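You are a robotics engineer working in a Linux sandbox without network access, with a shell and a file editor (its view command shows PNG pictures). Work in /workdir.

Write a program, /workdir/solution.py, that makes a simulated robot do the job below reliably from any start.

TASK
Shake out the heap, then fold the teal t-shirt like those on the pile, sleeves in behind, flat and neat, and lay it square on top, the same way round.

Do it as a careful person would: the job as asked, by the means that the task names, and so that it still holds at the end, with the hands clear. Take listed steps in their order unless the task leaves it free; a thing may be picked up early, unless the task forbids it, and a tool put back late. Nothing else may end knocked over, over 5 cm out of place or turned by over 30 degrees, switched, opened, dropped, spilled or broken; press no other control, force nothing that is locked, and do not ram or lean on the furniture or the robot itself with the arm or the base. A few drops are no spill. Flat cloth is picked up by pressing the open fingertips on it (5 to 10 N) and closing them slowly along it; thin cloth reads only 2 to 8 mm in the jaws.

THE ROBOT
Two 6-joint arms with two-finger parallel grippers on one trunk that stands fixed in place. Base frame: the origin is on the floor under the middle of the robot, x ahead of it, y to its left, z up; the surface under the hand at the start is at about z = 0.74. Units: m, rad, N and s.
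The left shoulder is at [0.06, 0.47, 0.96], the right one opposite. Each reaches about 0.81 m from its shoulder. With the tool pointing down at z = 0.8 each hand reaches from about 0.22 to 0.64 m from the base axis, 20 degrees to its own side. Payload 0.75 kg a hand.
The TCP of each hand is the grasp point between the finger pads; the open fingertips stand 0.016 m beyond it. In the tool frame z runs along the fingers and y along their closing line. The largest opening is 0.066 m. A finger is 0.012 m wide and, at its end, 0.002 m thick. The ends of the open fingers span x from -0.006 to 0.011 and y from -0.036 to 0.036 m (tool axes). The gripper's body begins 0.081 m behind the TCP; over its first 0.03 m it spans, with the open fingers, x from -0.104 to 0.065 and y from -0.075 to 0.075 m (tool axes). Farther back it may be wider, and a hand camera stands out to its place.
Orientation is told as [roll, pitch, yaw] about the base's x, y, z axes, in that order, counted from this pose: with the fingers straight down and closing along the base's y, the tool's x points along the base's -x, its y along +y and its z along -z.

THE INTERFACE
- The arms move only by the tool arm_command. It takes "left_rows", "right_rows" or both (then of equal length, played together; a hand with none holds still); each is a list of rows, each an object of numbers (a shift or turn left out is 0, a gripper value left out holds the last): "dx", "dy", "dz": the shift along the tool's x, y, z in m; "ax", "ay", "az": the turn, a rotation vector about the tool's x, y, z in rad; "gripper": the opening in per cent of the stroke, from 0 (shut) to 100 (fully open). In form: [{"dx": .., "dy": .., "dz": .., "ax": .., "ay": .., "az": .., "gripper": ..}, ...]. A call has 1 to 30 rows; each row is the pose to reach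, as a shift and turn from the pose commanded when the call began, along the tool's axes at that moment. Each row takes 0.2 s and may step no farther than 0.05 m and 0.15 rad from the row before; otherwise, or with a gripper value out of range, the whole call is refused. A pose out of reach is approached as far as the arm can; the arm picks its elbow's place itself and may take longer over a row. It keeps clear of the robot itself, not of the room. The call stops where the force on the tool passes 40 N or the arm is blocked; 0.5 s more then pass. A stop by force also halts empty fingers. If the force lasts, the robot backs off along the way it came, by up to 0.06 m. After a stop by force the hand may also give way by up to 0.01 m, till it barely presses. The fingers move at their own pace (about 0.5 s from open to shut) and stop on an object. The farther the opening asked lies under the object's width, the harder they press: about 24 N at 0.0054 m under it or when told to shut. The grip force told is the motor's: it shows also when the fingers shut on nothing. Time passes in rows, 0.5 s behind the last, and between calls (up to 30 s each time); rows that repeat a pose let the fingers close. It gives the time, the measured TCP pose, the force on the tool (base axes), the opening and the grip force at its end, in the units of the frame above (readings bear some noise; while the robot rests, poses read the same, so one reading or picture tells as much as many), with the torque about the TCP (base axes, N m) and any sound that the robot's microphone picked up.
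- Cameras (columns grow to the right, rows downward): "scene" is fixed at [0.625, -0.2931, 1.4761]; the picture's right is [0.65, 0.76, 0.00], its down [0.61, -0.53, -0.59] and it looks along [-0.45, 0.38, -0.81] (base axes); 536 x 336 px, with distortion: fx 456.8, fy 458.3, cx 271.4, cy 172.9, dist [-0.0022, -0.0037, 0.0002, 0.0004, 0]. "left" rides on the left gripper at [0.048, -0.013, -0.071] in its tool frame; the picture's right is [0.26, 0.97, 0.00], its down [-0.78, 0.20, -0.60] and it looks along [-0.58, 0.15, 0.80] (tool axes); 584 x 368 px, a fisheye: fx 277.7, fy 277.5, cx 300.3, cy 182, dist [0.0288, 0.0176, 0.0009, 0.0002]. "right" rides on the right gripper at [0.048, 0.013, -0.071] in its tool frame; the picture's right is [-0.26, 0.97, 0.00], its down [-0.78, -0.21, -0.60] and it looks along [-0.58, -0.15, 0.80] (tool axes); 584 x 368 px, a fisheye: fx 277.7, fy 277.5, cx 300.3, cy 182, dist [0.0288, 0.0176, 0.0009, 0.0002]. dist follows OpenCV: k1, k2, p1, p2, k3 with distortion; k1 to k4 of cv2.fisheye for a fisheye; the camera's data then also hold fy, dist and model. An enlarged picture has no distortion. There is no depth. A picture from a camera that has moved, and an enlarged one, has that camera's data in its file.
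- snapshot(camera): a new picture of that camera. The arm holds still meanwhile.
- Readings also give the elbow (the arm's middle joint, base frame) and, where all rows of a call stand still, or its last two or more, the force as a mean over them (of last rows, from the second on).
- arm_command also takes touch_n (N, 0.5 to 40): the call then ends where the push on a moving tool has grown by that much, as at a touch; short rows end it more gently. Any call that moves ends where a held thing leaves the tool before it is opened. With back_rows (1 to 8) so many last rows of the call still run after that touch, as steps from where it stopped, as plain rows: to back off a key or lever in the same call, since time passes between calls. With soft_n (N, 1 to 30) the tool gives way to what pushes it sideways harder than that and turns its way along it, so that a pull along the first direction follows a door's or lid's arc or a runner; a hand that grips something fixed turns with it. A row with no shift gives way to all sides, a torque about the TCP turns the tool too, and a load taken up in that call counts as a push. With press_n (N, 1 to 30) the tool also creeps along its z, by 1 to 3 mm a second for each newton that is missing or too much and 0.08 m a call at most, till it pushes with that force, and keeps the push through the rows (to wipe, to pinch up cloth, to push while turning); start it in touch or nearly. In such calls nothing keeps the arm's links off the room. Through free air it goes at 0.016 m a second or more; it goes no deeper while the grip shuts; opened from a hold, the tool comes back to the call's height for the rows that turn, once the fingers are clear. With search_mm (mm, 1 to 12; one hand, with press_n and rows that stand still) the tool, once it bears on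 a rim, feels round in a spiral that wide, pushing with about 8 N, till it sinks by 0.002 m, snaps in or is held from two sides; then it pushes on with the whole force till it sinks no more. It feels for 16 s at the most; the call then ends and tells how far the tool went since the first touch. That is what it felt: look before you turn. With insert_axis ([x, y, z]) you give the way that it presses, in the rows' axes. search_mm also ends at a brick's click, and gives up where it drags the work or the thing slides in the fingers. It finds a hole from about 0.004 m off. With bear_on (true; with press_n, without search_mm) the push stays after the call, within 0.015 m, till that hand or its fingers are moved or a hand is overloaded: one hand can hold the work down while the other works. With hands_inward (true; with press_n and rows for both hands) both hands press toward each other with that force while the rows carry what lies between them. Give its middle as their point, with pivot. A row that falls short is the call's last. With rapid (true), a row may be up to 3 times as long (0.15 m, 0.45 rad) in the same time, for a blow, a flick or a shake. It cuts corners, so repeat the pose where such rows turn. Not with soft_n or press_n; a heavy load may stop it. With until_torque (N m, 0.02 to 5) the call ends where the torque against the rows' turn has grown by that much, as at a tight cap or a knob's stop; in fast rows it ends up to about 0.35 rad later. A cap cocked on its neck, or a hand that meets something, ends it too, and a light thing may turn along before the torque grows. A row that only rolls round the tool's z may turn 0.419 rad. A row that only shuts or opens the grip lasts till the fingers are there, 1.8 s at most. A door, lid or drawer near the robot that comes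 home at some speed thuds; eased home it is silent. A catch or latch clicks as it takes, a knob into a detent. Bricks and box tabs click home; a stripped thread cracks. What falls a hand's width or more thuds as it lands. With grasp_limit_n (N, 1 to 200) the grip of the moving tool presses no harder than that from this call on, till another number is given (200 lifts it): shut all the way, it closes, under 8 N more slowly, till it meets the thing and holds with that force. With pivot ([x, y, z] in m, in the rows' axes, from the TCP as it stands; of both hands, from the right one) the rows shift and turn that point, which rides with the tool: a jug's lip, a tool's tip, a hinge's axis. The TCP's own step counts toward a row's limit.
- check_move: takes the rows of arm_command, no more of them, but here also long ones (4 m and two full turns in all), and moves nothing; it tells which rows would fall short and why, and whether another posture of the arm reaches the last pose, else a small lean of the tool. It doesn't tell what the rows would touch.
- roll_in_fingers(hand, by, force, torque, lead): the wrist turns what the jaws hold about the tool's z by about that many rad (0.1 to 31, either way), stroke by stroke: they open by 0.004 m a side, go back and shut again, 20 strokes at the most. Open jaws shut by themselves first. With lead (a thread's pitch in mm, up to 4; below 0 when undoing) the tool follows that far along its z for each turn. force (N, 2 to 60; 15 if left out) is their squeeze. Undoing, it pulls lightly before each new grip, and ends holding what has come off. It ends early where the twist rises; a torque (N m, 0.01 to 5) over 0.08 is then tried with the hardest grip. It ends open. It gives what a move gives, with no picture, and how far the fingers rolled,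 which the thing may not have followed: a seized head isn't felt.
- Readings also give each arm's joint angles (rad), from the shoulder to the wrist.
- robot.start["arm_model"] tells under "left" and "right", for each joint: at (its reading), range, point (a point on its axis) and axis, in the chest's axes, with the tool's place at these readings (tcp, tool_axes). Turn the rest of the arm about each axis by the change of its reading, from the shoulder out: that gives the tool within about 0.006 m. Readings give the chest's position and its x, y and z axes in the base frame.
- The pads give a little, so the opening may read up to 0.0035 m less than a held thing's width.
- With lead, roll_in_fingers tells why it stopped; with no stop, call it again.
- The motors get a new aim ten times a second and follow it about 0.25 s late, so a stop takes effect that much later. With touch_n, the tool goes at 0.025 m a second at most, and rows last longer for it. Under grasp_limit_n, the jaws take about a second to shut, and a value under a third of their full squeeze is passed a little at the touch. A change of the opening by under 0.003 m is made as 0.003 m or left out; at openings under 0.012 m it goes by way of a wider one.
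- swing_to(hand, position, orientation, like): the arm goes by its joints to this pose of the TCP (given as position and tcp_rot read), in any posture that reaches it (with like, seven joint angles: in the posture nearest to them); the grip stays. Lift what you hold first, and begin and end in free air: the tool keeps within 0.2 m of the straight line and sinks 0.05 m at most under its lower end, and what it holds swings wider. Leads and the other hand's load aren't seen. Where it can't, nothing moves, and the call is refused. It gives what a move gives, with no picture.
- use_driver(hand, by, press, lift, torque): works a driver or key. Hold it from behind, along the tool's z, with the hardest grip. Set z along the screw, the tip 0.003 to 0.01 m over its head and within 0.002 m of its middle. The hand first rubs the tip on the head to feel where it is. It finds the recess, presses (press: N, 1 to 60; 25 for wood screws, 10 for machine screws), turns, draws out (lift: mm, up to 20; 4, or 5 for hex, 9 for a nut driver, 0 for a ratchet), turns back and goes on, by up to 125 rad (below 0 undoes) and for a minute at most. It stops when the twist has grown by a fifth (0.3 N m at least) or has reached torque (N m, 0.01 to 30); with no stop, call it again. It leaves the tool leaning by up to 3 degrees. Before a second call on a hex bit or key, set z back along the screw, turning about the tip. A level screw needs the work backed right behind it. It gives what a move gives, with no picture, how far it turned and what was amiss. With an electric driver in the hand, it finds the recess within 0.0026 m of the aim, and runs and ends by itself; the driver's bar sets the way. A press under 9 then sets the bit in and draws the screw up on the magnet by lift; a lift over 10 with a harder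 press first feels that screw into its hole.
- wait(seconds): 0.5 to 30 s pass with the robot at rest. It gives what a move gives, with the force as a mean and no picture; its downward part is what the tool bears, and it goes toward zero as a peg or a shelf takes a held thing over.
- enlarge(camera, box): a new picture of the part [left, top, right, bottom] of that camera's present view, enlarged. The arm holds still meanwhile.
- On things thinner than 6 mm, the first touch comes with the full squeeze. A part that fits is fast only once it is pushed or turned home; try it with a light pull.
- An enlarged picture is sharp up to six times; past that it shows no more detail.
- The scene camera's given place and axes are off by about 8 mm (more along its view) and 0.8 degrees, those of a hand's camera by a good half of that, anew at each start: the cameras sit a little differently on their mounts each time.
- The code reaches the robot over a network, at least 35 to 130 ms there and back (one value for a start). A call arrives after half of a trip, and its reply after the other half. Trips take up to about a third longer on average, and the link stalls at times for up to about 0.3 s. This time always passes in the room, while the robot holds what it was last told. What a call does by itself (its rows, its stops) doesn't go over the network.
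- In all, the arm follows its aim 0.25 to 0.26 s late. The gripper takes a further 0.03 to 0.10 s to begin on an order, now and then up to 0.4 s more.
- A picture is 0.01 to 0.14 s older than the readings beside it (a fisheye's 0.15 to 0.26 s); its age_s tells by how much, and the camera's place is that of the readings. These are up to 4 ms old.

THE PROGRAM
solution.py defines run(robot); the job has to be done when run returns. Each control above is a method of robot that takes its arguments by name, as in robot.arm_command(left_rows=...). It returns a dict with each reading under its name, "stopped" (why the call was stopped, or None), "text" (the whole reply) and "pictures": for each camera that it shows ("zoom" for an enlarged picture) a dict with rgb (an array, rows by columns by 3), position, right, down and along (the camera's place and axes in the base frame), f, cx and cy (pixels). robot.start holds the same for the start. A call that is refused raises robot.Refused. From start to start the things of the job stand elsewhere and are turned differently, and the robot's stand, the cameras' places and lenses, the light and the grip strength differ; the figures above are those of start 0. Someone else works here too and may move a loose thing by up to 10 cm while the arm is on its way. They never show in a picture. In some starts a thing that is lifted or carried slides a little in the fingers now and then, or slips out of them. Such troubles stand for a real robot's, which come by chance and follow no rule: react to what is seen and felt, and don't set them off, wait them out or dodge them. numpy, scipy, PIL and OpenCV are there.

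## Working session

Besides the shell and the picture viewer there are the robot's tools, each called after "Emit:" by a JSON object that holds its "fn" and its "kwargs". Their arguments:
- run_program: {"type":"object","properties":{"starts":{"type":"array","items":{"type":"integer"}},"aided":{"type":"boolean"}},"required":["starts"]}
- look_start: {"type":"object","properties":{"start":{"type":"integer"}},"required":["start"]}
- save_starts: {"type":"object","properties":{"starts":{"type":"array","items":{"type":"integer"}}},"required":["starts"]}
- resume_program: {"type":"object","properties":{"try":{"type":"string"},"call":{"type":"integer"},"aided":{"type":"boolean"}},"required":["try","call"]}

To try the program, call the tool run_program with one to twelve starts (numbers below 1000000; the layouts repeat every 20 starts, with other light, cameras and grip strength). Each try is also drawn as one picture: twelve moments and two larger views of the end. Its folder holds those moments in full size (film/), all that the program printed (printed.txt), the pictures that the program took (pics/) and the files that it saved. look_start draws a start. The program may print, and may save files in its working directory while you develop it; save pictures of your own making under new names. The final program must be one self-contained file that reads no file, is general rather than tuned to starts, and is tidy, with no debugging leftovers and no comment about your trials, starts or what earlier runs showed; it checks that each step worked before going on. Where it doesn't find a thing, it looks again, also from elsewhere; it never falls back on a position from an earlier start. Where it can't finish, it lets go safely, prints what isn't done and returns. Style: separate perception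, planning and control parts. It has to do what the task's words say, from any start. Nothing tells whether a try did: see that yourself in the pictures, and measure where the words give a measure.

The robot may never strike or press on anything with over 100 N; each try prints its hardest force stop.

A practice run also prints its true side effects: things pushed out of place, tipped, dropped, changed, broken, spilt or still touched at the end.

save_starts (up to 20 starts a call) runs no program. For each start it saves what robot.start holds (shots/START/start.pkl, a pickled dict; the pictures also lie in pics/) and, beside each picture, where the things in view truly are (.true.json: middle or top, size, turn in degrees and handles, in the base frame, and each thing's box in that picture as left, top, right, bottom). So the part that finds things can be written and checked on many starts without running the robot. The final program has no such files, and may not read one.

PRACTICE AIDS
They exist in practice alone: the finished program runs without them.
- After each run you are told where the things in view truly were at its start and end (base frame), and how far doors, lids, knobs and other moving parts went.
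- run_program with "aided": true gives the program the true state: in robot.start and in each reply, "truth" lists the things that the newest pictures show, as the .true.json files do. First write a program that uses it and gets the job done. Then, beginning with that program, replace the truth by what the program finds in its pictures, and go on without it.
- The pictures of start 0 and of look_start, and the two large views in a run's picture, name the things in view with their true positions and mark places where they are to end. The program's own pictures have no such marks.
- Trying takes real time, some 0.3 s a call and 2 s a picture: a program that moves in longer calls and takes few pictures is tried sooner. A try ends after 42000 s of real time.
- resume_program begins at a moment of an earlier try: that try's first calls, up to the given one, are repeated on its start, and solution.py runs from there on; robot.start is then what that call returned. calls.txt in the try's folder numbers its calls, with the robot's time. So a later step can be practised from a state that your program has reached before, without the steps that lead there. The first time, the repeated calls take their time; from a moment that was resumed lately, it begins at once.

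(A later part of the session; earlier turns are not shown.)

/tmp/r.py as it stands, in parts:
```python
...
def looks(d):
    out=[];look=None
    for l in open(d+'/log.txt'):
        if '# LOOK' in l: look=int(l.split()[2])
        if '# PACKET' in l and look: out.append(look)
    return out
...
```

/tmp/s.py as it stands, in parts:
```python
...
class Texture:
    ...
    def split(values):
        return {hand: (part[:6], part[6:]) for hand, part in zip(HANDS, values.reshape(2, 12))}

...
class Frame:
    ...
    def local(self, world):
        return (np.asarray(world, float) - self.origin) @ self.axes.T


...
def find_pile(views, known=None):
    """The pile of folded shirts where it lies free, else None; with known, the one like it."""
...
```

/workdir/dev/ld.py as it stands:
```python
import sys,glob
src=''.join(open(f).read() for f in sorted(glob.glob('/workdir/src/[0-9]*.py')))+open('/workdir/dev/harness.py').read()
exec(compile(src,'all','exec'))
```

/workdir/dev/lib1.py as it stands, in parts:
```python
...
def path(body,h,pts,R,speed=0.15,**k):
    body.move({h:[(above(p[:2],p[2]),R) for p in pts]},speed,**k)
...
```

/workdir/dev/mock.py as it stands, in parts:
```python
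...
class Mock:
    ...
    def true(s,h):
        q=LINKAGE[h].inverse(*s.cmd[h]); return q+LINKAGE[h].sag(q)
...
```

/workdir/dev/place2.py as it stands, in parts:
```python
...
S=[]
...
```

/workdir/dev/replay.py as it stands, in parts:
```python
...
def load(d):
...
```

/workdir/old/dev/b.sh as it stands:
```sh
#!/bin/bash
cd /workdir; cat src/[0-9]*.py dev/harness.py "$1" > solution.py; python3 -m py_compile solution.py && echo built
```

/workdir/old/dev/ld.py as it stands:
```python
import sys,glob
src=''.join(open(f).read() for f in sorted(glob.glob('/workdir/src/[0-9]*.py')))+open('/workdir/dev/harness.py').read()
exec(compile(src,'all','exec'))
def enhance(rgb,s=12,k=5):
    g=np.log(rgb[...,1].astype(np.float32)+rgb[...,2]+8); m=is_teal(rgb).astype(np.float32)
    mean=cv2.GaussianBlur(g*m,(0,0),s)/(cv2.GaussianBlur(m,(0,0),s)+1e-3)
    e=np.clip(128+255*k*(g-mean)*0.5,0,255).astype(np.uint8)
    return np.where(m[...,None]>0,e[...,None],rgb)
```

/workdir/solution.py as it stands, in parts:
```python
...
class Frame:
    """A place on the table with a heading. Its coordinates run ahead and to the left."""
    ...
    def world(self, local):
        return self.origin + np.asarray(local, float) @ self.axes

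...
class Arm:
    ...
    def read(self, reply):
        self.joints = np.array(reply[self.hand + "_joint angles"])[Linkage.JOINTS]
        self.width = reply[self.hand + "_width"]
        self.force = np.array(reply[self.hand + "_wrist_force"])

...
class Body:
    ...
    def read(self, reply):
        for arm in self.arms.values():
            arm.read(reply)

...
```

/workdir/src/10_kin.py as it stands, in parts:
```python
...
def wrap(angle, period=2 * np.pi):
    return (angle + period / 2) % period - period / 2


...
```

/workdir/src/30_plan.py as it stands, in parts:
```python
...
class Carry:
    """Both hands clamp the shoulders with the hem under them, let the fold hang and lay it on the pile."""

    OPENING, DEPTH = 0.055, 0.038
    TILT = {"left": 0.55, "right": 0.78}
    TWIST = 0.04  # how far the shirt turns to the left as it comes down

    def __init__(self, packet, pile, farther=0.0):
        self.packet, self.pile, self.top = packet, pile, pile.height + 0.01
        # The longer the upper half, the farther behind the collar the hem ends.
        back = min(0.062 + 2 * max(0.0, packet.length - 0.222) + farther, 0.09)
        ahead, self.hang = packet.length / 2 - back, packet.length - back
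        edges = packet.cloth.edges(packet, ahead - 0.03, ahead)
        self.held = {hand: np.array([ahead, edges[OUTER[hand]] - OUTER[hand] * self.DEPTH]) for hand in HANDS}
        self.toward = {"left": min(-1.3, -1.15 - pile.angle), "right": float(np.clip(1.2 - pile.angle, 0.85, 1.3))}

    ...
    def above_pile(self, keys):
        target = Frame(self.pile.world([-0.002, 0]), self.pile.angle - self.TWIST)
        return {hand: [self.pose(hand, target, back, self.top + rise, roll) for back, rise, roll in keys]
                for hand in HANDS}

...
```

View /workdir/m.png

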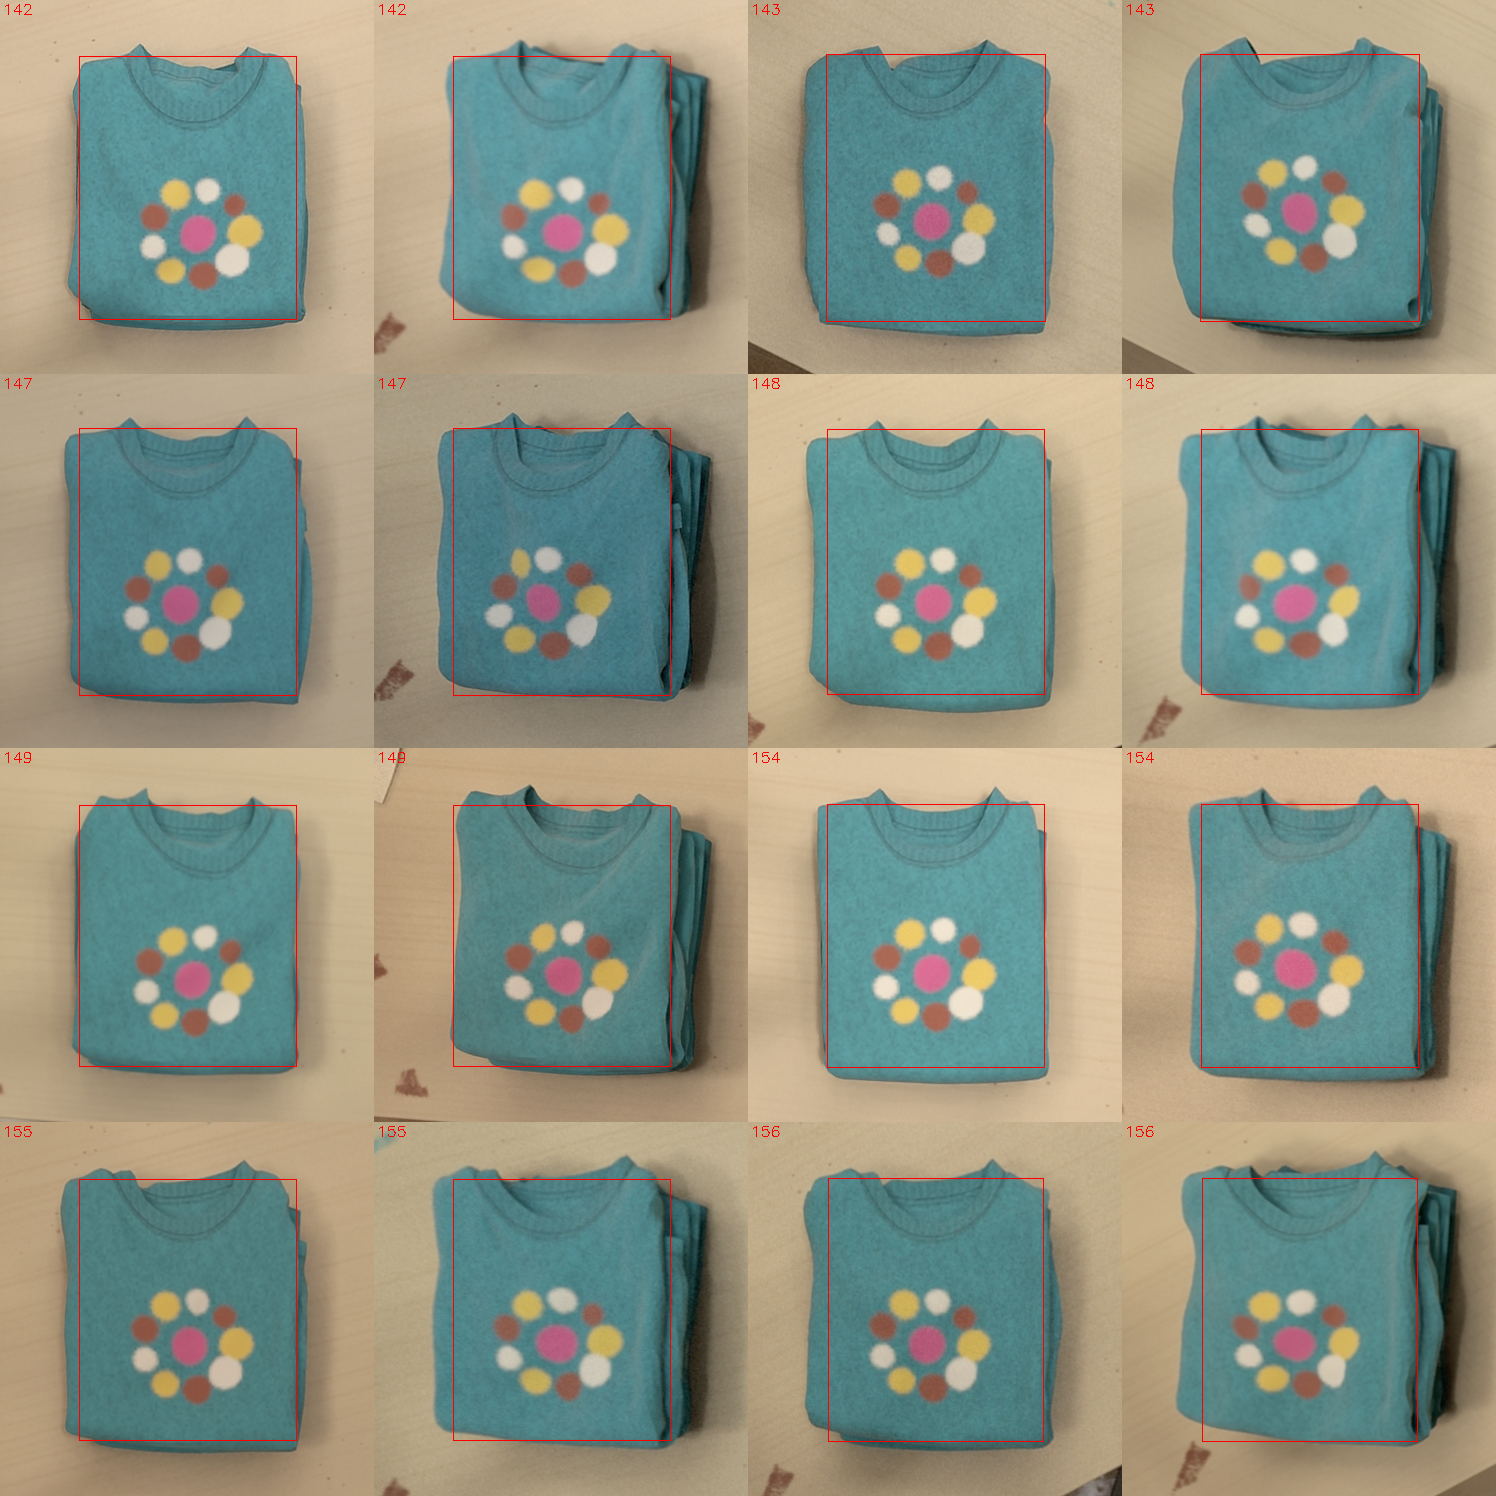

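```bash
cd /workdir && cat dev/place2.py; cat shots/150/pics/000_scene.true.json | head -c 1800; echo; python3 dev/place2.py 059 060 061 2>&1 | tail -50
```

```text
exec(open('/workdir/dev/att.py').read())
S=[]
for a in attempts(*sys.argv[1:]):
    if not a['piles']: continue
    V,c,p,t0,x=look(a,'last_packet'); pk=c.as_block(np.array([1.,0])); V,c1,p1,t1,x=look(a,a['piles'][0]); F=Frame(p.world([-0.003,0]),p.angle); b1=c1.as_block(p.axes[0])
    def rel(t,F):
        K=F.local(np.array(t['corners'])[:,:2]); K=np.array([K[np.argmax(K@w)] for w in ([1,1],[1,-1],[-1,-1],[-1,1])])
        return np.array([*F.local(t['neck'][:2]),K[:2,1].mean(),*K[2:].mean(0),*F.local(t['centre'][:2])])
    r0,r1=rel(t0,pk),rel(t1,F); row=[*r0,*(r1-r0),*F.local(b1.origin),np.degrees(b1.angle-F.angle)/1000,np.degrees(p.angle)/1000,np.degrees(pk.angle)/1000]; S.append(row); print(a['name'],mm(row[:7]),'|',mm(row[7:14]),'|',mm(row[14:]))
print('     neckx necky shy foldx foldy cx cy | change | block x y ang, pile ang, packet ang'); 
for f in (np.median,np.std): row=f(S,0); print('    ',mm(row[:7]),'|',mm(row[7:14]),'|',mm(row[14:]))
{"time_s": 0.0, "things": [{"name": "teal t-shirt", "centre": [0.467, -0.079, 0.772], "corners": [[0.358, -0.056, 0.742], [0.541, -0.177, 0.743], [0.572, -0.08, 0.75], [0.422, 0.038, 0.75]], "top_z": 0.85, "own_corners": [[0.554, -0.071, 0.742], [0.481, -0.084, 0.741], [0.421, 0.019, 0.741], [0.525, -0.155, 0.741]], "lies_open": 0.21, "neck": [0.379, -0.056, 0.742], "box": [233, 221, 363, 306]}, {"name": "folded teal t-shirt", "centre": [0.453, 0.283, 0.771], "size": [0.189, 0.229, 0.021], "yaw": -59.0, "tilt": 0, "foot_top_z": [0.761, 0.782], "box": [99, 162, 202, 230]}, {"name": "folded teal t-shirt", "centre": [0.459, 0.288, 0.75], "size": [0.189, 0.229, 0.021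], "yaw": -61.0, "tilt": 0, "foot_top_z": [0.738, 0.762], "box": [99, 176, 202, 236]}]}
Traceback (most recent call last):
  File "/workdir/dev/place2.py", line 3, in <module>
    for a in attempts(*sys.argv[1:]):
             ~~~~~~~~^^^^^^^^^^^^^^^
  File "<string>", line 9, in attempts
UnboundLocalError: cannot access local variable 'look' where it is not associated with a value
```

```bash
cd /workdir && cat dev/b.sh; cat dev/v61.py; ls dev | head -100; cat dev/att.py | head -40
```

```text
#!/bin/bash
cd /workdir; cat src/[0-9]*.py dev/harness.py dev/hook.py $1 > solution.py; python3 -m py_compile solution.py && echo built
def vary(n):
    LIMIT[0]=125*60; Job.ATTEMPTS=3
after.py
all.py
att.py
b.sh
base0.py
cal1.py
cal_062_start142.pkl
cal_062_start143.pkl
cal_062_start147.pkl
cal_062_start148.pkl
cal_062_start149.pkl
cal_062_start150.pkl
cal_062_start152.pkl
cal_062_start153.pkl
cal_062_start154.pkl
cal_062_start155.pkl
cal_062_start156.pkl
cal_062_start159.pkl
chk.py
choose_cal.py
choose_views.py
drift.py
dry.py
e.py
e1.py
e37.py
e38.py
e43.py
end_062_142.png
end_062_143.png
end_062_147.png
end_062_148.png
end_062_149.png
end_062_150.png
end_062_152.png
end_062_153.png
end_062_154.png
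end_062_155.png
end_062_156.png
end_062_159.png
ends.py
ex.sh
fin.py
fm.pkl
harness.py
hm.py
hm2.py
hm3.py
hmap.py
hook.py
kin.py
land.py
ld.py
lib1.py
lk.py
measure.py
mock.py
mon.sh
mont.py
need.py
need2.py
need3.py
need4.py
p37.py
p38.py
p43.py
pilehist.py
pk.py
place.py
place2.py
q.py
rep.py
replay.py
sag.py
seq.py
sheet.py
show.sh
sides.py
sides2.py
st.py
strips.py
sum.sh
v35.py
v36.py
v51.py
v52.py
v53.py
v56.py
v57.py
v61.py
viz.py
widths.py
xs.py
exec(open('/workdir/dev/ld.py').read())
import re
def attempts(*runs):
    out=[]
    for d in sorted(sum([glob.glob(f'/workdir/runs/{r}_start*') for r in runs],[])):
        s=d.split('start')[-1]; A=[]; looks=[]; H=False
        for l in open(d+'/log.txt'):
            if '# LOOK' in l: look=int(l.split()[2]); looks.append(look)
            if '# STRIP' in l: A.append({'d':d,'strip':look,'name':f'{s}/{len(A)}','stages':looks[-4:],'piles':[]})
            if '# STRIP' in l: H=True
            if '# pinched' in l and H: A[-1]['pinch']=eval(l.split('pinched')[1]); H=False
            if '# ATTEMPT' in l and A: A[-1]['done']=1
            if '# PACKET' in l and A and 'done' not in A[-1]:
                if 'C' in A[-1]: A[-1]['final']=look; A[-1]['piles'].append(look)
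                else: A[-1].setdefault('packet',look); A[-1]['last_packet']=look
            if '# FAULTS' in l and A and 'done' not in A[-1]: A[-1].setdefault('swept',look)
            if '# clamped True' in l: A[-1]['C']=1
        out+=A
    return out
def look(a,n): return load_look(f"{a['d']}/views_{(a[n] if isinstance(n,str) else n):03d}.pkl")
def flat_of(a): return Frame(*pickle.load(open(f"{a['d']}/state_{a['strip']}.pkl",'rb'))['keep']['flat'])
def tile(V,F,h,xr,w,step,text='',k=0,enh=False):
    G=Grid(xr,(-w,w),step); G.xy=F.world(G.xy); im=V[k].plan(G,h)[0]
    im=enhance(im,25,4) if enh else (255*(im/255.)**0.75).astype(np.uint8)
    im=np.ascontiguousarray(im[...,::-1]); cv2.putText(im,text,(2,12),0,0.45,(0,0,255)); return im
def sheet(T,n):
    T=T+[T[0]*0]*(-len(T)%n); cv2.imwrite('/workdir/m.png',np.vstack([np.hstack(T[i:i+n]) for i in range(0,len(T),n)]))
mm=lambda v:' '.join('%4d'%x for x in np.round(1000*np.ravel(v)))
def collar_of(V,c,pk,h):
    collar = resample(np.vstack([on_side(FRONT_COLLAR, -1)[:0:-1], FRONT_COLLAR]), 0.004)
    places = np.mgrid[-0.02:0.021:0.004, -0.04:0.041:0.004].reshape(2, -1).T + [pk.length / 2, 0]
    seams = Stitching(V, c, h - 0.008).along(pk.world(collar + places[:, None])); return places[seams > seams.max() - 0.03].mean(0)
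def calls(d):
    out={}; f=open(d+'/log.pkl','rb')
    while True:
        try: x=pickle.load(f); out[x[0]]=x
        except EOFError: return out
def tips(a,n,C):
    S=pickle.load(open(f"{a['d']}/state_{a['strip']}.pkl",'rb'))['arms']
    return {h:LINKAGE[h].forward(np.array(C[n][3][h+'_joint angles'])[Linkage.JOINTS]+S[h]['offsets']) for h in HANDS}
```

```bash
cd /workdir && python3 dev/place2.py 061 2>&1 | tail -20
cat > dev/pilebias.py <<'EOF'
import sys; sys.path.insert(0,'/workdir/dev')
from replay import *
for d in sorted(glob.glob(f'/workdir/runs/{sys.argv[1]}_start*')):
    n=d.split('start')[-1]; looks,ag=load(d); p=S.find_pile(looks[0]['wide'])
    T=[t for t in json.load(open(f'/workdir/shots/{n}/pics/000_scene.true.json'))['things'] if t['name'].startswith('folded teal')]
    T.sort(key=lambda t:-t['centre'][2])
    print(n,[(np.round(1000*p.local(t['centre'][:2])),round(np.degrees(S.wrap(np.radians(t['yaw']+90)-p.angle)),1)) for t in T],p.height)
EOF
python3 dev/pilebias.py 062
```

```text
120/0  102   -5   -1 -105   -7  -12   -6 |    9   18   15   10    3   11    8 |    4    4    2   15   19
121/1  101   -3   -5 -115   -3  -15   -3 |    8    3    4    9   -3    8   -2 |    5   -1    0   10   13
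122/1   99   -6   -2 -111    4  -15    1 |    5   -3   -5    2   -7    1   -6 |    3   -1   -1  -17   11
123/0  112    1   18  -92    2   -1    4 |  -11   16    9   -3    9   -1   10 |    4    4   -2   26   20
123/1  124    3   14 -105    0   -5    6 |  -27    4   11  -26  -14   -5   -8 |   -4   -3    2   26   12
124/0  107   -8    0 -110    1  -12   -5 |  -26   15   12    9    8    6   14 |    5    9    0   21   13
125/0  112    3   10  -99   -2   -4   -2 |    0    4    1    7   -9   -4  -11 |    2   -6    3   -4   16
126/0   97   12   19 -107    7  -12    5 |   -5   -4   -5   -1   -2    0   -1 |    2    0    0   -3   11
130/0  106  -15   -2 -100   -3   -4   -5 |   -1   16    2   10   -4    7    6 |   10    2    0   33   18
131/0  112  -13    1 -104   -1  -11   -7 |    3    0    4    5  -14    4    2 |    1   -1    1   12    6
137/0  105  -15   15 -102   -5  -10   -3 |    3   11   -1    6   -1    5    4 |    0    0    1   -9   -1
138/0  109    6    7 -107    5   -5    3 |    3   16   14    9   -9    5    2 |    7    2    3   27   11
139/0  106    4    7 -103    1   -6    1 |    3   -3   -7    4    2    3   -1 |    5   -2   -2    1    6
     neckx necky shy foldx foldy cx cy | change | block x y ang, pile ang, packet ang
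      106   -3    7 -105    0  -10   -2 |    3    4    4    6   -3    4    2 |    4    0    0   12   12
        7    8    8    6    4    4    4 |   11    8    7    9    7    5    7 |    3    3    2   15    6
142 [(array([-4., -5.]), np.float64(-0.1)), (array([5., 0.]), np.float64(-2.1))] 0.034
143 [(array([3., 3.]), np.float64(1.2)), (array([13.,  6.]), np.float64(-1.8))] 0.038
147 [(array([ 7., -1.]), np.float64(-0.3)), (array([16., -1.]), np.float64(-2.3))] 0.036000000000000004
148 [(array([3., 0.]), np.float64(-0.0)), (array([13.,  2.]), np.float64(-2.0))] 0.036000000000000004
149 [(array([ 0., -5.]), np.float64(0.6)), (array([13.,  1.]), np.float64(-2.4))] 0.04
150 [(array([ 5., -5.]), np.float64(-0.6)), (array([13., -4.]), np.float64(-2.6))] 0.034
152 [(array([-1.,  3.]), np.float64(0.9)), (array([9., 3.]), np.float64(-2.1))] 0.036000000000000004
153 [(array([-2.,  2.]), np.float64(1.3)), (array([7., 4.]), np.float64(-1.7))] 0.046
154 [(array([ 5., -8.]), np.float64(-0.4)), (array([17., -0.]), np.float64(-3.4))] 0.036000000000000004
155 [(array([-3.,  0.]), np.float64(0.0)), (array([7., 4.]), np.float64(-2.0))] 0.038
156 [(array([ 7., -2.]), np.float64(-0.6)), (array([14.,  5.]), np.float64(-2.6))] 0.038
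159 [(array([ 4., -0.]), np.float64(0.1)), (array([15.,  3.]), np.float64(-1.9))] 0.038
```

```bash
cd /workdir && cat dev/harness.py dev/hook.py; grep -n -A32 'clamped True' runs/061_start130/log.txt | cut -c1-260 | head -60
```

```text
# ---- development harness ----
import os, pickle, time, json, traceback
np.set_printoptions(precision=3, suppress=True, linewidth=200)
class Rec:
    def __init__(s, robot, n0=0):
        s._r=robot; s.start=robot.start; s.Refused=robot.Refused; s.n=n0; s.f=open('log.txt','w'); s.clock=0; s.t0=time.time(); s.truth=robot.start.get('truth'); s.pf=open('log.pkl','wb'); s.things={}
    def __getattr__(s,name):
        def f(**k):
            t=time.time(); o=getattr(s._r,name)(**k); s.n+=1; s.clock=o.get('clock',s.clock)
            if o.get('truth'):
                s.truth=o['truth']; s.things.update({x['name']+(str(x['centre'][2]>0.76) if x['name'].startswith('folded') else ''):x for x in s.truth if 'shirt' in x['name']})
            hs=[h for h in HANDS if h+'_rows' in k]
            line=f"{s.n} {name} t={s.clock} real={time.time()-t:.0f} "+' '.join(f"{a}={v}" for a,v in k.items() if 'rows' not in a)+(f" STOP={o['stopped']}" if o.get('stopped') else '')
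            for h in hs: line+=f" | {h[0]} n={len(k[h+'_rows'])} {o[h+'_position']} F={o[h+'_wrist_force']} w={o[h+'_width']}"
            extra=[l for l in o['text'].split('\n') if not l.startswith(('clock','left_','right_','chest','left joints','right joints','taken'))]
            s.f.write(line+' '+' ; '.join(extra)+'\n'); s.f.flush()
            pickle.dump((s.n,name,k,{a:v for a,v in o.items() if a not in('pictures','text')}),s.pf); s.pf.flush()
            return o
        return f
    def note(s,*a): s.f.write('  # '+' '.join(str(x) for x in a)+'\n'); s.f.flush()
    def shirt(s):
        return s.things.get('teal t-shirt')
def checkpoint(obj,body):
    r=body.robot; body.robot=None
    pickle.dump({'arms':{h:{k:v for k,v in a.__dict__.items() if k!='linkage'} for h,a in body.arms.items()},'obj':obj,'tip':True},open(f'state_{r.n}.pkl','wb')); body.robot=r; r.note('checkpoint',r.n)
def restore(robot,run,n):
    d=pickle.load(open(f'/workdir/runs/{run}/state_{n}.pkl','rb')); body=Body.__new__(Body); body.robot=Rec(robot,n); body.arms={h:Arm(h) for h in HANDS}
    for h in HANDS: body.arms[h].__dict__.update(d['arms'][h])
    if not d.get('tip'):
        for a in body.arms.values(): a.command,a.goal=[(p+TIP*R[:,2],R) for p,R in (a.command,a.goal)]
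    return body,d['obj']
DG=Grid((0.14,0.94),(-0.68,0.52),0.002)
def mosaic(views,grid=DG,height=0.004):
    acc=0;w=0
    for v in views:
        c,d=v.plan(grid,height); d=(d/300)**4; acc=acc+c*d[...,None]; w=w+d
    return (acc/np.maximum(w,1e-9)[...,None]).astype(np.uint8)
def draw(rgb,grid=DG,pts=(),lines=(),text=''):
    im=np.ascontiguousarray(rgb[...,::-1])
    for x in np.arange(-1,1.2,0.1):
        r,c=np.round(grid.cells([x,x])).astype(int)
        if 0<=r<im.shape[0]: im[r,::8]=255; cv2.putText(im,'%.1f'%x,(0,r),0,0.35,(0,255,255))
        if 0<=c<im.shape[1]: im[::8,c]=255; cv2.putText(im,'%.1f'%x,(c,10),0,0.35,(0,255,255))
    for L,col in lines: cv2.polylines(im,[np.round(grid.cells(np.array(L)[:,:2])[:,::-1]).astype(np.int32)],True,col,1)
    for p,col in pts: cv2.circle(im,tuple(int(v) for v in grid.cells(np.array(p[:2]))[::-1]),4,col,1 if col!=(0,0,255) else 2)
    cv2.putText(im,text,(25,im.shape[0]-8),0,0.5,(255,255,255)); return im
def truth_pts(r):
    t=r.shirt()
    return [] if not t else [(p,c) for p,c in zip(t['own_corners']+[t['neck']],[(0,255,0),(0,255,0),(255,0,255),(255,0,255),(0,255,255)])]
def save_views(r,views,tag,**k):
    pickle.dump(([v.__dict__ for v in views],r.truth),open(f'views_{r.n:03d}_{tag}.pkl','wb'))
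    cv2.imwrite(f'top_{r.n:03d}_{tag}.jpg',draw(mosaic(views),pts=truth_pts(r)+k.get('pts',[]),lines=k.get('lines',()),text=f'{r.n} {tag}'))
def load_views(path):
    D=pickle.load(open(path,'rb')); return mk_views(D[0]),D[1]
def mk_views(L):
    out=[]
    for d in L: v=View.__new__(View); v.__dict__.update(d); out.append(v)
    return out
def load_look(path):
    L,t,x=pickle.load(open(path,'rb')); V=mk_views(L); p=Block.__new__(Block); p.__dict__.update(x['pile']); lo,hi=x['outline'].min(0)-0.025,x['outline'].max(0)+0.025
    c=find_cloth(V,Grid((lo[0],hi[0]),(lo[1],hi[1]),0.001),x['height'],None if x['on_pile'] else p); x['wide']=mk_views(x['wide'])
    return V,c,p,next((a for a in t if a['name']=='teal t-shirt'),None),x
def enhance(rgb,s=12,k=5):
    g=np.log(rgb[...,1].astype(np.float32)+rgb[...,2]+8); m=is_teal(rgb).astype(np.float32)
    mean=cv2.GaussianBlur(g*m,(0,0),s)/(cv2.GaussianBlur(m,(0,0),s)+1e-3)
    e=np.clip(128+255*k*(g-mean)*0.5,0,255).astype(np.uint8)
    return np.where(m[...,None]>0,e[...,None],rgb)


# ---- development hooks ----
import resource
JOB=[None]
def _wrap(cls,name,before=None,after=None):
    f=getattr(cls,name)
    def g(self,*a,**k):
        def safe(h,*x):
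            try: h and h(self,*x,**k)
            except OutOfTime: raise
            except Exception: R().note('HOOKFAIL',traceback.format_exc())
        safe(before,*a); o=f(self,*a,**k); safe(after,o,*a)
        return o
    setattr(cls,name,g)
def R(): return JOB[0].body.robot
def r3(x): return np.round(np.array(x,float),3).tolist()
def save_state():
    j=JOB[0]; r=j.body.robot
    pickle.dump({'arms':{h:{k:v for k,v in a.__dict__.items() if k!='linkage'} for h,a in j.body.arms.items()},'clear':j.eyes.clear,'pile':j.eyes.pile and j.eyes.pile.__dict__,'home':j.eyes.home and j.eyes.home.__dict__,
        'job':{k:(v.__dict__ if k in('last','home') and v else v) for k,v in j.__dict__.items() if k not in('body','eyes','hands')},'keep':{k:v for k,v in KEEP.items() if k!='F'}},open(f'state_{r.n}.pkl','wb'))
KEEP={}
def load_job(robot,run,n):
    d=pickle.load(open(f'/workdir/runs/{run}/state_{n}.pkl','rb')); j=Job.__new__(Job); b=j.body=Body.__new__(Body); b.robot=Rec(robot,n); b.arms={h:Arm(h) for h in HANDS}
    for h in HANDS: b.arms[h].__dict__.update(d['arms'][h])
    j.eyes,j.hands=Eyes(b),Hands(b); j.eyes.clear=d['clear']; j.eyes.pile=Block.__new__(Block); j.eyes.pile.__dict__.update(d['pile']); j.__dict__.update(d['job']); KEEP.update(d['keep']); JOB[0]=j
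    if j.__dict__.get('last'): l=Lay.__new__(Lay); l.__dict__.update(j.last); j.last=l
    l=j.eyes.home=Block.__new__(Block); l.__dict__.update(d.get('home') or d['job'].get('home') or d['pile']); j.eyes.presumed=True
    return j
def _closeup(self,o,views,outline,height,pile=None):
    r=R(); V,c=o; t=r.shirt() or {}; p=self.pile
    pickle.dump(([v.__dict__ for v in V],list(r.things.values()),dict(wide=[v.__dict__ for v in views],outline=outline,height=height,pile=p.__dict__,on_pile=pile is None)),open(f'views_{r.n:03d}.pkl','wb'))
    r.note('LOOK',r.n,'area',c and round(c.area,4),'pile',r3([*p.origin,np.degrees(p.angle),p.length,p.width,p.height]),'truth',[t.get(k) for k in('lies_open','top_z','neck')],[(x['centre'][:2],x['yaw']) for k,x in r.things.items() if k.startswith('folded')],'rss',resource.getrusage(0).ru_maxrss//1024)
    save_state()
_wrap(Eyes,'close_up',after=_closeup)
_wrap(Eyes,'calibrate',after=lambda s,o:R().note('CAL',o,[r3(a.offsets) for a in s.body.arms.values()]))
_wrap(Shirt,'__init__',after=lambda s,o,*a:JOB[0] and R().note('SHIRT flat',s.lies_flat,'hem',s.shows_hem,'yoke',s.shows_yoke,'up',s.face_up,'smooth',s.is_smooth(),'sleeves',r3([s.sleeve_out(k) for k in SIDES]),'score',round(s.yoke.score,2),r3(list(s.yoke.terms.values())),r3(s.yoke.origin),'met',r3(list(s.flat.met.values())),round(s.flat.seams,2),round(s.flat.hem_width,3),r3([*s.flat.origin,s.flat.angle]),'hemc',s.hem_corners and r3(s.hem_corners)))
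_wrap(Strip,'__init__',after=lambda s,o,*a:JOB[0] and R().note('STRIP',{},r3([np.ptp(list(a[0].edges(a[1],*p).values())) for p in s.PLACES]),r3(np.ptp(a[1].local(a[0].outline)[:,0]))))
_wrap(Hands,'take',before=lambda s,l,m:R().note('LAY',l.hold,{h:r3(p) for h,p in l.points.items()},r3([l.first_angle,l.angle,l.lead,*l.centre]),r3([g[0] for g in l.grips.values()])))
_wrap(Hands,'lay_out',after=lambda s,o,l:R().note('span',round(l.span,3)))
_wrap(Hands,'take_tip',before=lambda s,p,m:R().note('HANG',r3(p)))
_wrap(Hands,'lead',before=lambda s,L,m:R().note('STROKE',*[(l.hand,r3(l.start),r3(l.end),max(h for _,h in l.waypoints)) for l in L]))
_wrap(Packet,'__init__',after=lambda s,o,*a:JOB[0] and R().note('PACKET',r3([*s.origin,np.degrees(s.angle),s.length,s.width]),'fill',r3(s.fill),'out',r3(s.sticks_out),'print',r3(s.print_offset),'overprint',r3(s.over_print),'collar',r3([s.collar,s.collar_offset]),'crease',round(1e4*s.creases,1),'share',r3(s.print_share),'wmax',r3(np.ptp(s.local(s.cloth.outline)[:,1])),'overhang',r3(s.overhang(JOB[0].eyes.pile))))
_wrap(Hands,'halve',before=lambda s,l,m:R().note('HALVE',r3([l.middle,l.half]),r3(l.shift)))
_wrap(Hands,'clamp',before=lambda s,c:R().note('CLAMP',r3([*c.toward.values(),c.hang]),[r3(c.held[h]) for h in HANDS],c.in_reach()))
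_wrap(Hands,'push',before=lambda s,p:R().note('PUSH',p.hand,r3(p.axes[:,2]),r3(p.start),r3(p.pose(p.length,0)[0][:2]),r3(p.shift)))
_wrap(Hands,'pinch',after=lambda s,o,g,*a:R().note('pinched',[(r3(s.body.arms[h].tip()),r3(s.body.arms[h].force),s.body.arms[h].width) for h in g]))
_wrap(Hands,'let_go',before=lambda s:R().note('TROUBLE',traceback.format_exc().strip().split('\n')[-1]))
_wrap(Job,'__init__',after=lambda s,o,r:JOB.__setitem__(0,s))
_wrap(Hands,'clamp',after=lambda s,o,c:R().note('clamped',o,[a.width for a in s.body.arms.values()]))
_wrap(Job,'fold_sides',before=lambda s,sh:KEEP.update(flat=(sh.flat.origin,sh.flat.angle)))
_wrap(Packet,'faults',after=lambda s,o,*a,**k:R().note('FAULTS',o))
_wrap(Job,'attempt',before=lambda s,*a:R().note('ATTEMPT',a))
_wrap(Hands,'take_off',before=lambda s,*a:R().note('TAKEOFF'))
_calibrate=calibrate
def calibrate(v):
    o=_calibrate(v); R().note('agreeing',round(o[1],3)); return o
class OutOfTime(Exception): pass
LIMIT=[55*60]
def _limit(s,*a):
    if time.time()-R().t0>LIMIT[0]: raise OutOfTime()
_wrap(Job,'open_further',before=_limit)
def vary(n): pass
_run=run
def run(robot):
    r=Rec(robot); vary(int(os.getcwd().split('start')[-1].split('_')[0]))
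    try: _run(r)
    except OutOfTime: r.note('OUT OF TIME')
    except Exception: r.note('CRASH',traceback.format_exc()); raise SystemExit('crash: '+traceback.format_exc().strip().split('\n')[-1])
    r.note('END',r.clock,list(r.things.values()))
364:  # clamped True [0.0088, 0.0075]
365-290 arm_command t=388.5 real=63  | l n=10 [0.4709, 0.0021, 0.9855] F=[1.2, -2.9, -1.6] w=0.0087 | r n=10 [0.4994, -0.1271, 0.9744] F=[2.5, 4.0, -0.3] w=0.007 
366-291 arm_command t=391.7 real=82  | l n=13 [0.279, 0.2083, 0.9848] F=[2.9, -4.0, 0.3] w=0.0087 | r n=13 [0.3303, 0.0924, 0.9768] F=[-3.7, -1.5, -0.1] w=0.007 
367-292 arm_command t=395.0 real=94  | l n=13 [0.4028, 0.2855, 0.8173] F=[-0.4, -0.9, 1.7] w=0.0087 | r n=13 [0.4466, 0.1591, 0.8145] F=[1.0, 3.0, 0.5] w=0.0068 
368-293 arm_command t=397.1 real=30  | l n=8 [0.3695, 0.3582, 0.8897] F=[1.8, 0.2, -1.3] w=0.0347 | r n=8 [0.4326, 0.0783, 0.8785] F=[2.5, 3.2, -2.8] w=0.0348 
369-294 arm_command t=399.1 real=1 rapid=True | l n=7 [0.38, 0.2533, 0.8564] F=[-2.1, 0.9, 0.1] w=0.0275 | r n=7 [0.3089, -0.4516, 1.1349] F=[2.0, 0.2, 1.1] w=0.0348 
370-295 arm_command t=400.6 real=23  | l n=2 [0.3827, 0.2538, 0.8084] F=[-0.6, 0.1, 8.6] w=0.0247 
371-296 arm_command t=402.2 real=31  | l n=5 [0.4095, 0.2117, 0.8076] F=[-1.6, 1.7, 9.9] w=0.0248 
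372-297 arm_command t=403.7 real=28  | l n=5 [0.438, 0.1674, 0.8076] F=[-1.6, 2.3, 7.9] w=0.0247 
373-298 arm_command t=405.3 real=32  | l n=5 [0.4107, 0.1486, 0.8075] F=[-0.6, 0.7, 7.4] w=0.0247 
374-299 arm_command t=406.9 real=29  | l n=5 [0.3831, 0.193, 0.8064] F=[-3.0, 1.8, 13.0] w=0.0248 
375-300 arm_command t=408.5 real=30  | l n=5 [0.3566, 0.2362, 0.8074] F=[-1.5, 0.9, 10.8] w=0.0245 
376-301 arm_command t=409.8 real=31  | l n=4 [0.3284, 0.2176, 0.8064] F=[-2.0, 2.7, 15.0] w=0.0247 
377-302 arm_command t=411.5 real=36  | l n=5 [0.3547, 0.175, 0.8063] F=[-2.4, 3.5, 8.6] w=0.0248 
378-303 arm_command t=413.1 real=25  | l n=5 [0.3831, 0.132, 0.8075] F=[-2.3, 2.6, 8.9] w=0.0247 
379-304 arm_command t=414.7 real=26  | l n=5 [0.3572, 0.1133, 0.8077] F=[-0.6, 1.2, 8.6] w=0.0247 
380-305 arm_command t=416.2 real=25  | l n=5 [0.3273, 0.1564, 0.8051] F=[-0.8, -0.4, 8.0] w=0.0247 
381-306 arm_command t=417.8 real=25  | l n=5 [0.2965, 0.1981, 0.807] F=[-1.1, 0.5, 10.5] w=0.0247 
382-307 arm_command t=418.8 real=18  | l n=2 [0.2976, 0.1987, 0.8554] F=[-0.5, -0.1, -1.3] w=0.0247 
383-308 arm_command t=421.2 real=2 rapid=True | l n=9 [0.2763, 0.2039, 1.4165] F=[-0.3, 0.5, -3.0] w=0.066 | r n=9 [0.262, -0.2052, 1.3905] F=[-0.3, -0.9, -3.3] w=0.0658 
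384-309 snapshot t=421.2 real=1 camera=left 
385-310 snapshot t=421.2 real=1 camera=right 
386-311 enlarge t=421.2 real=1 camera=left box=[206, 192, 404, 368] 2.44 times; it has an f, cx and cy of its own
387-312 enlarge t=421.2 real=1 camera=right box=[190, 43, 363, 183] 3.00 times; it has an f, cx and cy of its own
388-  # LOOK 312 area 0.0364 pile [0.375, 0.197, 33.224, 0.208, 0.172, 0.034] truth [0.27, 0.815, [0.46, 0.255, 0.785]] [([0.383, 0.195], -57.0), ([0.387, 0.202], -59.0)] rss 219
389-  # PACKET [0.38, 0.203, 32.945, 0.223, 0.174] fill 0.939 out 0.007 print 0.004 overprint 0.138 collar [0.819, 0.008] crease 0.1 share 0.992 wmax 0.185 overhang 0.012
390-  # PUSH left [0.125, 0.082, -0.989] [0.258, 0.121] [0.364, 0.19] [0.089, 0.058]
391-313 arm_command t=424.0 real=2 rapid=True | l n=6 [0.2564, 0.1135, 0.9003] F=[-0.5, -0.8, 0.2] w=0.066 
392-314 arm_command t=425.6 real=1  | l n=5 [0.2589, 0.1142, 0.7689] F=[-0.3, -0.2, 0.7] w=0.066 
393-315 arm_command t=426.3 real=1  | l n=1 [0.2587, 0.1143, 0.7623] F=[0.3, 0.1, 1.4] w=0.066 
394-316 arm_command t=427.3 real=5  | l n=2 [0.2819, 0.1298, 0.7606] F=[-1.2, -2.7, 1.0] w=0.066 
395-317 arm_command t=428.3 real=15  | l n=2 [0.3046, 0.1447, 0.7632] F=[1.7, -2.0, -0.7] w=0.066 
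396-318 arm_command t=429.2 real=14  | l n=2 [0.3234, 0.16, 0.7641] F=[-0.4, -1.2, -1.4] w=0.066 
```

```bash
cd /workdir && python3 - <<'EOF'
import json,numpy as np
sh=dict(zip((142,143,147,148,149,150,152,153,154,155,156,159),(1,9,4,6,1,11,6,10,3,4,7,5)))
A=[]
for n,s in sh.items():
    T=[t for t in json.load(open(f'shots/{n}/pics/000_scene.true.json'))['things'] if t['name'].startswith('folded teal')]
    a=max(T,key=lambda t:t['centre'][2])['yaw']+90; A.append((a,s)); print(n,a,s)
A=np.array(A); print(np.polyfit(np.radians(A[:,0]),A[:,1],1))
B=np.array([(15,18,15,3,8),(10,3,4,-3,-2),(-17,-3,-5,-7,-6),(26,16,9,9,10),(26,4,11,-14,-8),(21,15,12,8,14),(-4,4,1,-9,-11),(-3,-4,-5,-2,-1),(33,16,2,-4,6),(12,0,4,-14,2),(-9,11,-1,-1,4),(27,16,14,-9,2),(1,-3,-7,2,-1)])
for k,n in enumerate(('neck','shoulders','fold','centre')): print(n,np.polyfit(np.radians(B[:,0]),B[:,k+1],1))
EOF
python3 dev/place2.py 060 2>&1 | tail -12; python3 dev/place2.py 058 2>&1 | tail -12
```

```text
142 -17.0 1
143 25.0 9
147 -11.0 4
148 -14.0 6
149 5.0 1
150 31.0 11
152 -4.0 6
153 -15.0 10
154 8.0 3
155 -16.0 4
156 -22.0 7
159 0.0 5
[4.05403147 5.76022383]
neck [20.03244529  3.44236665]
shoulders [20.05147362  0.4388412 ]
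fold [ 2.23070631 -3.56713673]
centre [12.43574859 -0.99632128]
101/0  100  -11   -5 -118   -1  -15    0 |    0    3    1    6   -2    4    1 |    3   -6    0    5    7
102/1  105   -6    8 -112    5  -15    4 |   -1   -4  -10    1    0    1   -5 |    5   -2   -3  -34   10
103/0  111   -3   -1 -104   -2   -4    1 |   -1    1    4    2   -2   -2    4 |   -3   -1    0   26   28
105/0  104  -16   10  -96   -7   -7   -5 |    9    2    0    2   -1    1    2 |   -2    1    1   11    9
110/1  117   -7   -1 -101    2   -9   -3 |   -5   23   10    9   -2    6   10 |    8   10    2   34   17
119/1  116    3   11 -106   -3   -9   -1 |   -3   -7  -11   -3  -11  -10  -10 |    0   -8    3   -9    4
93/0  114   -9    8 -105    5   -5    3 |   -4   11   10   -3    6   -3    9 |    5    4   -3  -16   11
96/0  109   -3    0  -94    4   -7   -3 |    5    4    3    4    5    8    7 |    9    1   -3  -22   15
97/1  113   -7    0 -102    3   -5    0 |    2    4    2    0   -5    1   -2 |    2   -4    1   -9    6
     neckx necky shy foldx foldy cx cy | change | block x y ang, pile ang, packet ang
      112   -7    0 -104    0   -8    0 |   -1    3    3    2   -2    1    3 |    3    0    0   -2   10
        5    5    6    7    4    4    3 |    4    8    7    4    5    5    6 |    4    5    2   21    7
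numpy/_core/fromnumeric.py:3860: RuntimeWarning: Mean of empty slice.
  return _methods._mean(a, axis=axis, dtype=dtype,
numpy/_core/_methods.py:144: RuntimeWarning: invalid value encountered in scalar divide
  ret = ret.dtype.type(ret / rcount)
     neckx necky shy foldx foldy cx cy | change | block x y ang, pile ang, packet ang
Traceback (most recent call last):
  File "/workdir/dev/place2.py", line 11, in <module>
    for f in (np.median,np.std): row=f(S,0); print('    ',mm(row[:7]),'|',mm(row[7:14]),'|',mm(row[14:]))
                                                             ~~~^^^^
IndexError: invalid index to scalar variable.
```

```bash
cd /workdir && python3 - <<'EOF'
p='src/30_plan.py'; s=open(p).read()
s=s.replace("""    TWIST = 0.04  # how far the shirt turns to the left as it comes down
""","""    TWIST = 0.04  # how far the shirt turns to the left as it comes down
    DRIFT = np.array([0.002, 0.003])  # how far it slides then, ahead and to the left
""")
s=s.replace("target = Frame(self.pile.world([-0.002, 0]), self.pile.angle - self.TWIST)","target = Frame(self.pile.world(-self.DRIFT), self.pile.angle - self.TWIST)")
open(p,'w').write(s)
EOF
cat src/[0-9]*.py > solution.py && python3 -m py_compile solution.py && diff old/v062_solution.py solution.py; cp solution.py old/v063_solution.py; python3 -c "import solution; print('ok')"
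```

```text
1181a1182
>     DRIFT = np.array([0.002, 0.003])  # how far it slides then, ahead and to the left
1214c1215
<         target = Frame(self.pile.world([-0.002, 0]), self.pile.angle - self.TWIST)
---
>         target = Frame(self.pile.world(-self.DRIFT), self.pile.angle - self.TWIST)
ok
```

Emit:
{"fn": "run_program", "kwargs": {"starts": [160,161,164,165,166,171,177,178,163,170,179,169]}}

```text
start 160: the program ran to its end; ended at 731 s after 540 calls; force stops 0; side effects: none; picture: runs/064_start160/film.png
truly, at the start (base frame, m): teal t-shirt middle [0.455, -0.054, 0.771], its own corners (two of the hem, then the upper outer ends) [[0.464, -0.014, 0.741], [0.483, -0.064, 0.742], [0.467, -0.174, 0.741], [0.399, -0.017, 0.741]], the middle of its top edge [0.455, -0.078, 0.783], 20% lying open; folded teal t-shirt middle [0.411, 0.292, 0.771], turned -75.0 degrees; folded teal t-shirt middle [0.421, 0.305, 0.75], turned -78.0 degrees
truly, at the end (base frame, m): teal t-shirt middle [0.407, 0.299, 0.794], its own corners (two of the hem, then the upper outer ends) [[0.471, 0.302, 0.789], [0.476, 0.282, 0.792], [0.425, 0.36, 0.799], [0.45, 0.302, 0.797]], the middle of its top edge [0.515, 0.332, 0.787], 29% lying open
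The shirt lies folded on the pile.

start 161: the program ran to its end; ended at 459 s after 317 calls; force stops 0; side effects: none; picture: runs/064_start161/film.png
truly, at the start (base frame, m): teal t-shirt middle [0.463, -0.061, 0.772], its own corners (two of the hem, then the upper outer ends) [[0.376, -0.068, 0.742], [0.449, -0.056, 0.741], [0.509, -0.159, 0.741], [0.405, 0.015, 0.741]], the middle of its top edge [0.551, -0.084, 0.742], 21% lying open; folded teal t-shirt middle [0.454, 0.253, 0.771], turned -82.0 degrees; folded teal t-shirt middle [0.465, 0.264, 0.75], turned -84.0 degrees
truly, at the end (base frame, m): teal t-shirt middle [0.442, 0.261, 0.792], its own corners (two of the hem, then the upper outer ends) [[0.521, 0.269, 0.791], [0.519, 0.221, 0.79], [0.456, 0.318, 0.798], [0.477, 0.276, 0.795]], the middle of its top edge [0.559, 0.276, 0.786], 31% lying open
The shirt lies folded on the pile.

start 164: the program ran to its end; ended at 488 s after 339 calls; force stops 0; side effects: none; picture: runs/064_start164/film.png
truly, at the start (base frame, m): teal t-shirt middle [0.455, -0.054, 0.771], its own corners (two of the hem, then the upper outer ends) [[0.464, -0.014, 0.741], [0.483, -0.064, 0.742], [0.467, -0.174, 0.741], [0.399, -0.017, 0.741]], the middle of its top edge [0.455, -0.078, 0.783], 20% lying open; folded teal t-shirt middle [0.432, 0.278, 0.771], turned -71.0 degrees; folded teal t-shirt middle [0.44, 0.287, 0.75], turned -74.0 degrees
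truly, at the end (base frame, m): teal t-shirt middle [0.418, 0.279, 0.793], its own corners (two of the hem, then the upper outer ends) [[0.496, 0.326, 0.799], [0.486, 0.282, 0.787], [0.414, 0.329, 0.8], [0.421, 0.283, 0.795]], the middle of its top edge [0.52, 0.329, 0.789], 29% lying open
The shirt lies folded on the pile.

start 165: the program ran to its end; ended at 976 s after 633 calls; force stops 0; side effects: none; picture: runs/064_start165/film.png
truly, at the start (base frame, m): teal t-shirt middle [0.475, -0.086, 0.771], its own corners (two of the hem, then the upper outer ends) [[0.466, -0.126, 0.741], [0.447, -0.076, 0.742], [0.463, 0.034, 0.741], [0.531, -0.123, 0.741]], the middle of its top edge [0.475, -0.062, 0.783], 20% lying open; folded teal t-shirt middle [0.475, 0.276, 0.771], turned -94.0 degrees; folded teal t-shirt middle [0.485, 0.276, 0.75], turned -97.0 degrees
truly, at the end (base frame, m): teal t-shirt middle [0.468, 0.273, 0.793], its own corners (two of the hem, then the upper outer ends) [[0.541, 0.268, 0.791], [0.517, 0.253, 0.788], [0.504, 0.338, 0.793], [0.517, 0.255, 0.786]], the middle of its top edge [0.578, 0.271, 0.791], 29% lying open
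The shirt lies folded on the pile.

start 166: the simulator could not run this start; take another

start 171: the program ran to its end; ended at 1018 s after 769 calls; force stops 0; side effects: none; picture: runs/064_start171/film.png
truly, at the start (base frame, m): teal t-shirt middle [0.463, -0.061, 0.772], its own corners (two of the hem, then the upper outer ends) [[0.376, -0.068, 0.742], [0.449, -0.056, 0.741], [0.509, -0.159, 0.741], [0.405, 0.015, 0.741]], the middle of its top edge [0.551, -0.084, 0.742], 21% lying open; folded teal t-shirt middle [0.416, 0.291, 0.771], turned -77.0 degrees; folded teal t-shirt middle [0.426, 0.304, 0.75], turned -80.0 degrees
truly, at the end (base frame, m): teal t-shirt middle [0.405, 0.289, 0.792], its own corners (two of the hem, then the upper outer ends) [[0.462, 0.335, 0.791], [0.465, 0.275, 0.791], [0.43, 0.346, 0.795], [0.452, 0.283, 0.789]], the middle of its top edge [0.518, 0.3, 0.783], 30% lying open
The shirt lies folded on the pile.

start 177: the program ran to its end; ended at 778 s after 543 calls; force stops 0; side effects: none; picture: runs/064_start177/film.png
truly, at the start (base frame, m): teal t-shirt middle [0.463, -0.061, 0.772], its own corners (two of the hem, then the upper outer ends) [[0.376, -0.068, 0.742], [0.449, -0.056, 0.741], [0.509, -0.159, 0.741], [0.405, 0.015, 0.741]], the middle of its top edge [0.551, -0.084, 0.742], 21% lying open; folded teal t-shirt middle [0.477, 0.297, 0.771], turned -99.0 degrees; folded teal t-shirt middle [0.486, 0.294, 0.75], turned -101.0 degrees
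truly, at the end (base frame, m): teal t-shirt middle [0.465, 0.295, 0.792], its own corners (two of the hem, then the upper outer ends) [[0.535, 0.3, 0.79], [0.51, 0.243, 0.793], [0.503, 0.338, 0.799], [0.499, 0.278, 0.786]], the middle of its top edge [0.58, 0.271, 0.783], 30% lying open
The shirt lies folded on the pile.

start 178: the simulator could not run this start; take another

start 163: the program ran to its end; ended at 417 s after 306 calls; force stops 0; side effects: none; picture: runs/064_start163/film.png
truly, at the start (base frame, m): teal t-shirt middle [0.464, -0.061, 0.772], its own corners (two of the hem, then the upper outer ends) [[0.376, -0.068, 0.742], [0.449, -0.056, 0.741], [0.509, -0.159, 0.741], [0.405, 0.015, 0.741]], the middle of its top edge [0.551, -0.084, 0.742], 21% lying open; folded teal t-shirt middle [0.474, 0.243, 0.771], turned -65.0 degrees; folded teal t-shirt middle [0.482, 0.249, 0.75], turned -68.0 degrees
truly, at the end (base frame, m): teal t-shirt middle [0.455, 0.225, 0.793], its own corners (two of the hem, then the upper outer ends) [[0.502, 0.248, 0.791], [0.516, 0.206, 0.79], [0.465, 0.286, 0.795], [0.502, 0.234, 0.788]], the middle of its top edge [0.561, 0.276, 0.783], 30% lying open
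The shirt lies folded on the pile.

start 170: the program ran to its end; ended at 448 s after 321 calls; force stops 0; side effects: none; picture: runs/064_start170/film.png
truly, at the start (base frame, m): teal t-shirt middle [0.467, -0.079, 0.772], its own corners (two of the hem, then the upper outer ends) [[0.554, -0.072, 0.742], [0.481, -0.084, 0.741], [0.421, 0.019, 0.741], [0.525, -0.155, 0.741]], the middle of its top edge [0.379, -0.056, 0.742], 21% lying open; folded teal t-shirt middle [0.453, 0.283, 0.771], turned -59.0 degrees; folded teal t-shirt middle [0.459, 0.288, 0.75], turned -61.0 degrees
truly, at the end (base frame, m): teal t-shirt middle [0.428, 0.275, 0.793], its own corners (two of the hem, then the upper outer ends) [[0.466, 0.323, 0.79], [0.488, 0.296, 0.788], [0.438, 0.333, 0.798], [0.482, 0.29, 0.789]], the middle of its top edge [0.516, 0.35, 0.783], 30% lying open
The shirt lies folded on the pile.

start 179: the simulator could not run this start; take another

start 169: the program ran to its end; ended at 626 s after 434 calls; force stops 0; side effects: none; picture: runs/064_start169/film.png
truly, at the start (base frame, m): teal t-shirt middle [0.464, -0.061, 0.772], its own corners (two of the hem, then the upper outer ends) [[0.376, -0.068, 0.742], [0.449, -0.056, 0.741], [0.509, -0.159, 0.741], [0.405, 0.015, 0.741]], the middle of its top edge [0.551, -0.084, 0.742], 21% lying open; folded teal t-shirt middle [0.392, 0.261, 0.771], turned -85.0 degrees; folded teal t-shirt middle [0.404, 0.268, 0.75], turned -88.0 degrees
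truly, at the end (base frame, m): teal t-shirt middle [0.369, 0.225, 0.796], its own corners (two of the hem, then the upper outer ends) [[0.346, 0.188, 0.783], [0.407, 0.191, 0.804], [0.408, 0.286, 0.795], [0.398, 0.219, 0.787]], the middle of its top edge [0.499, 0.231, 0.783], 27% lying open
The shirt lies folded on the pile.
```

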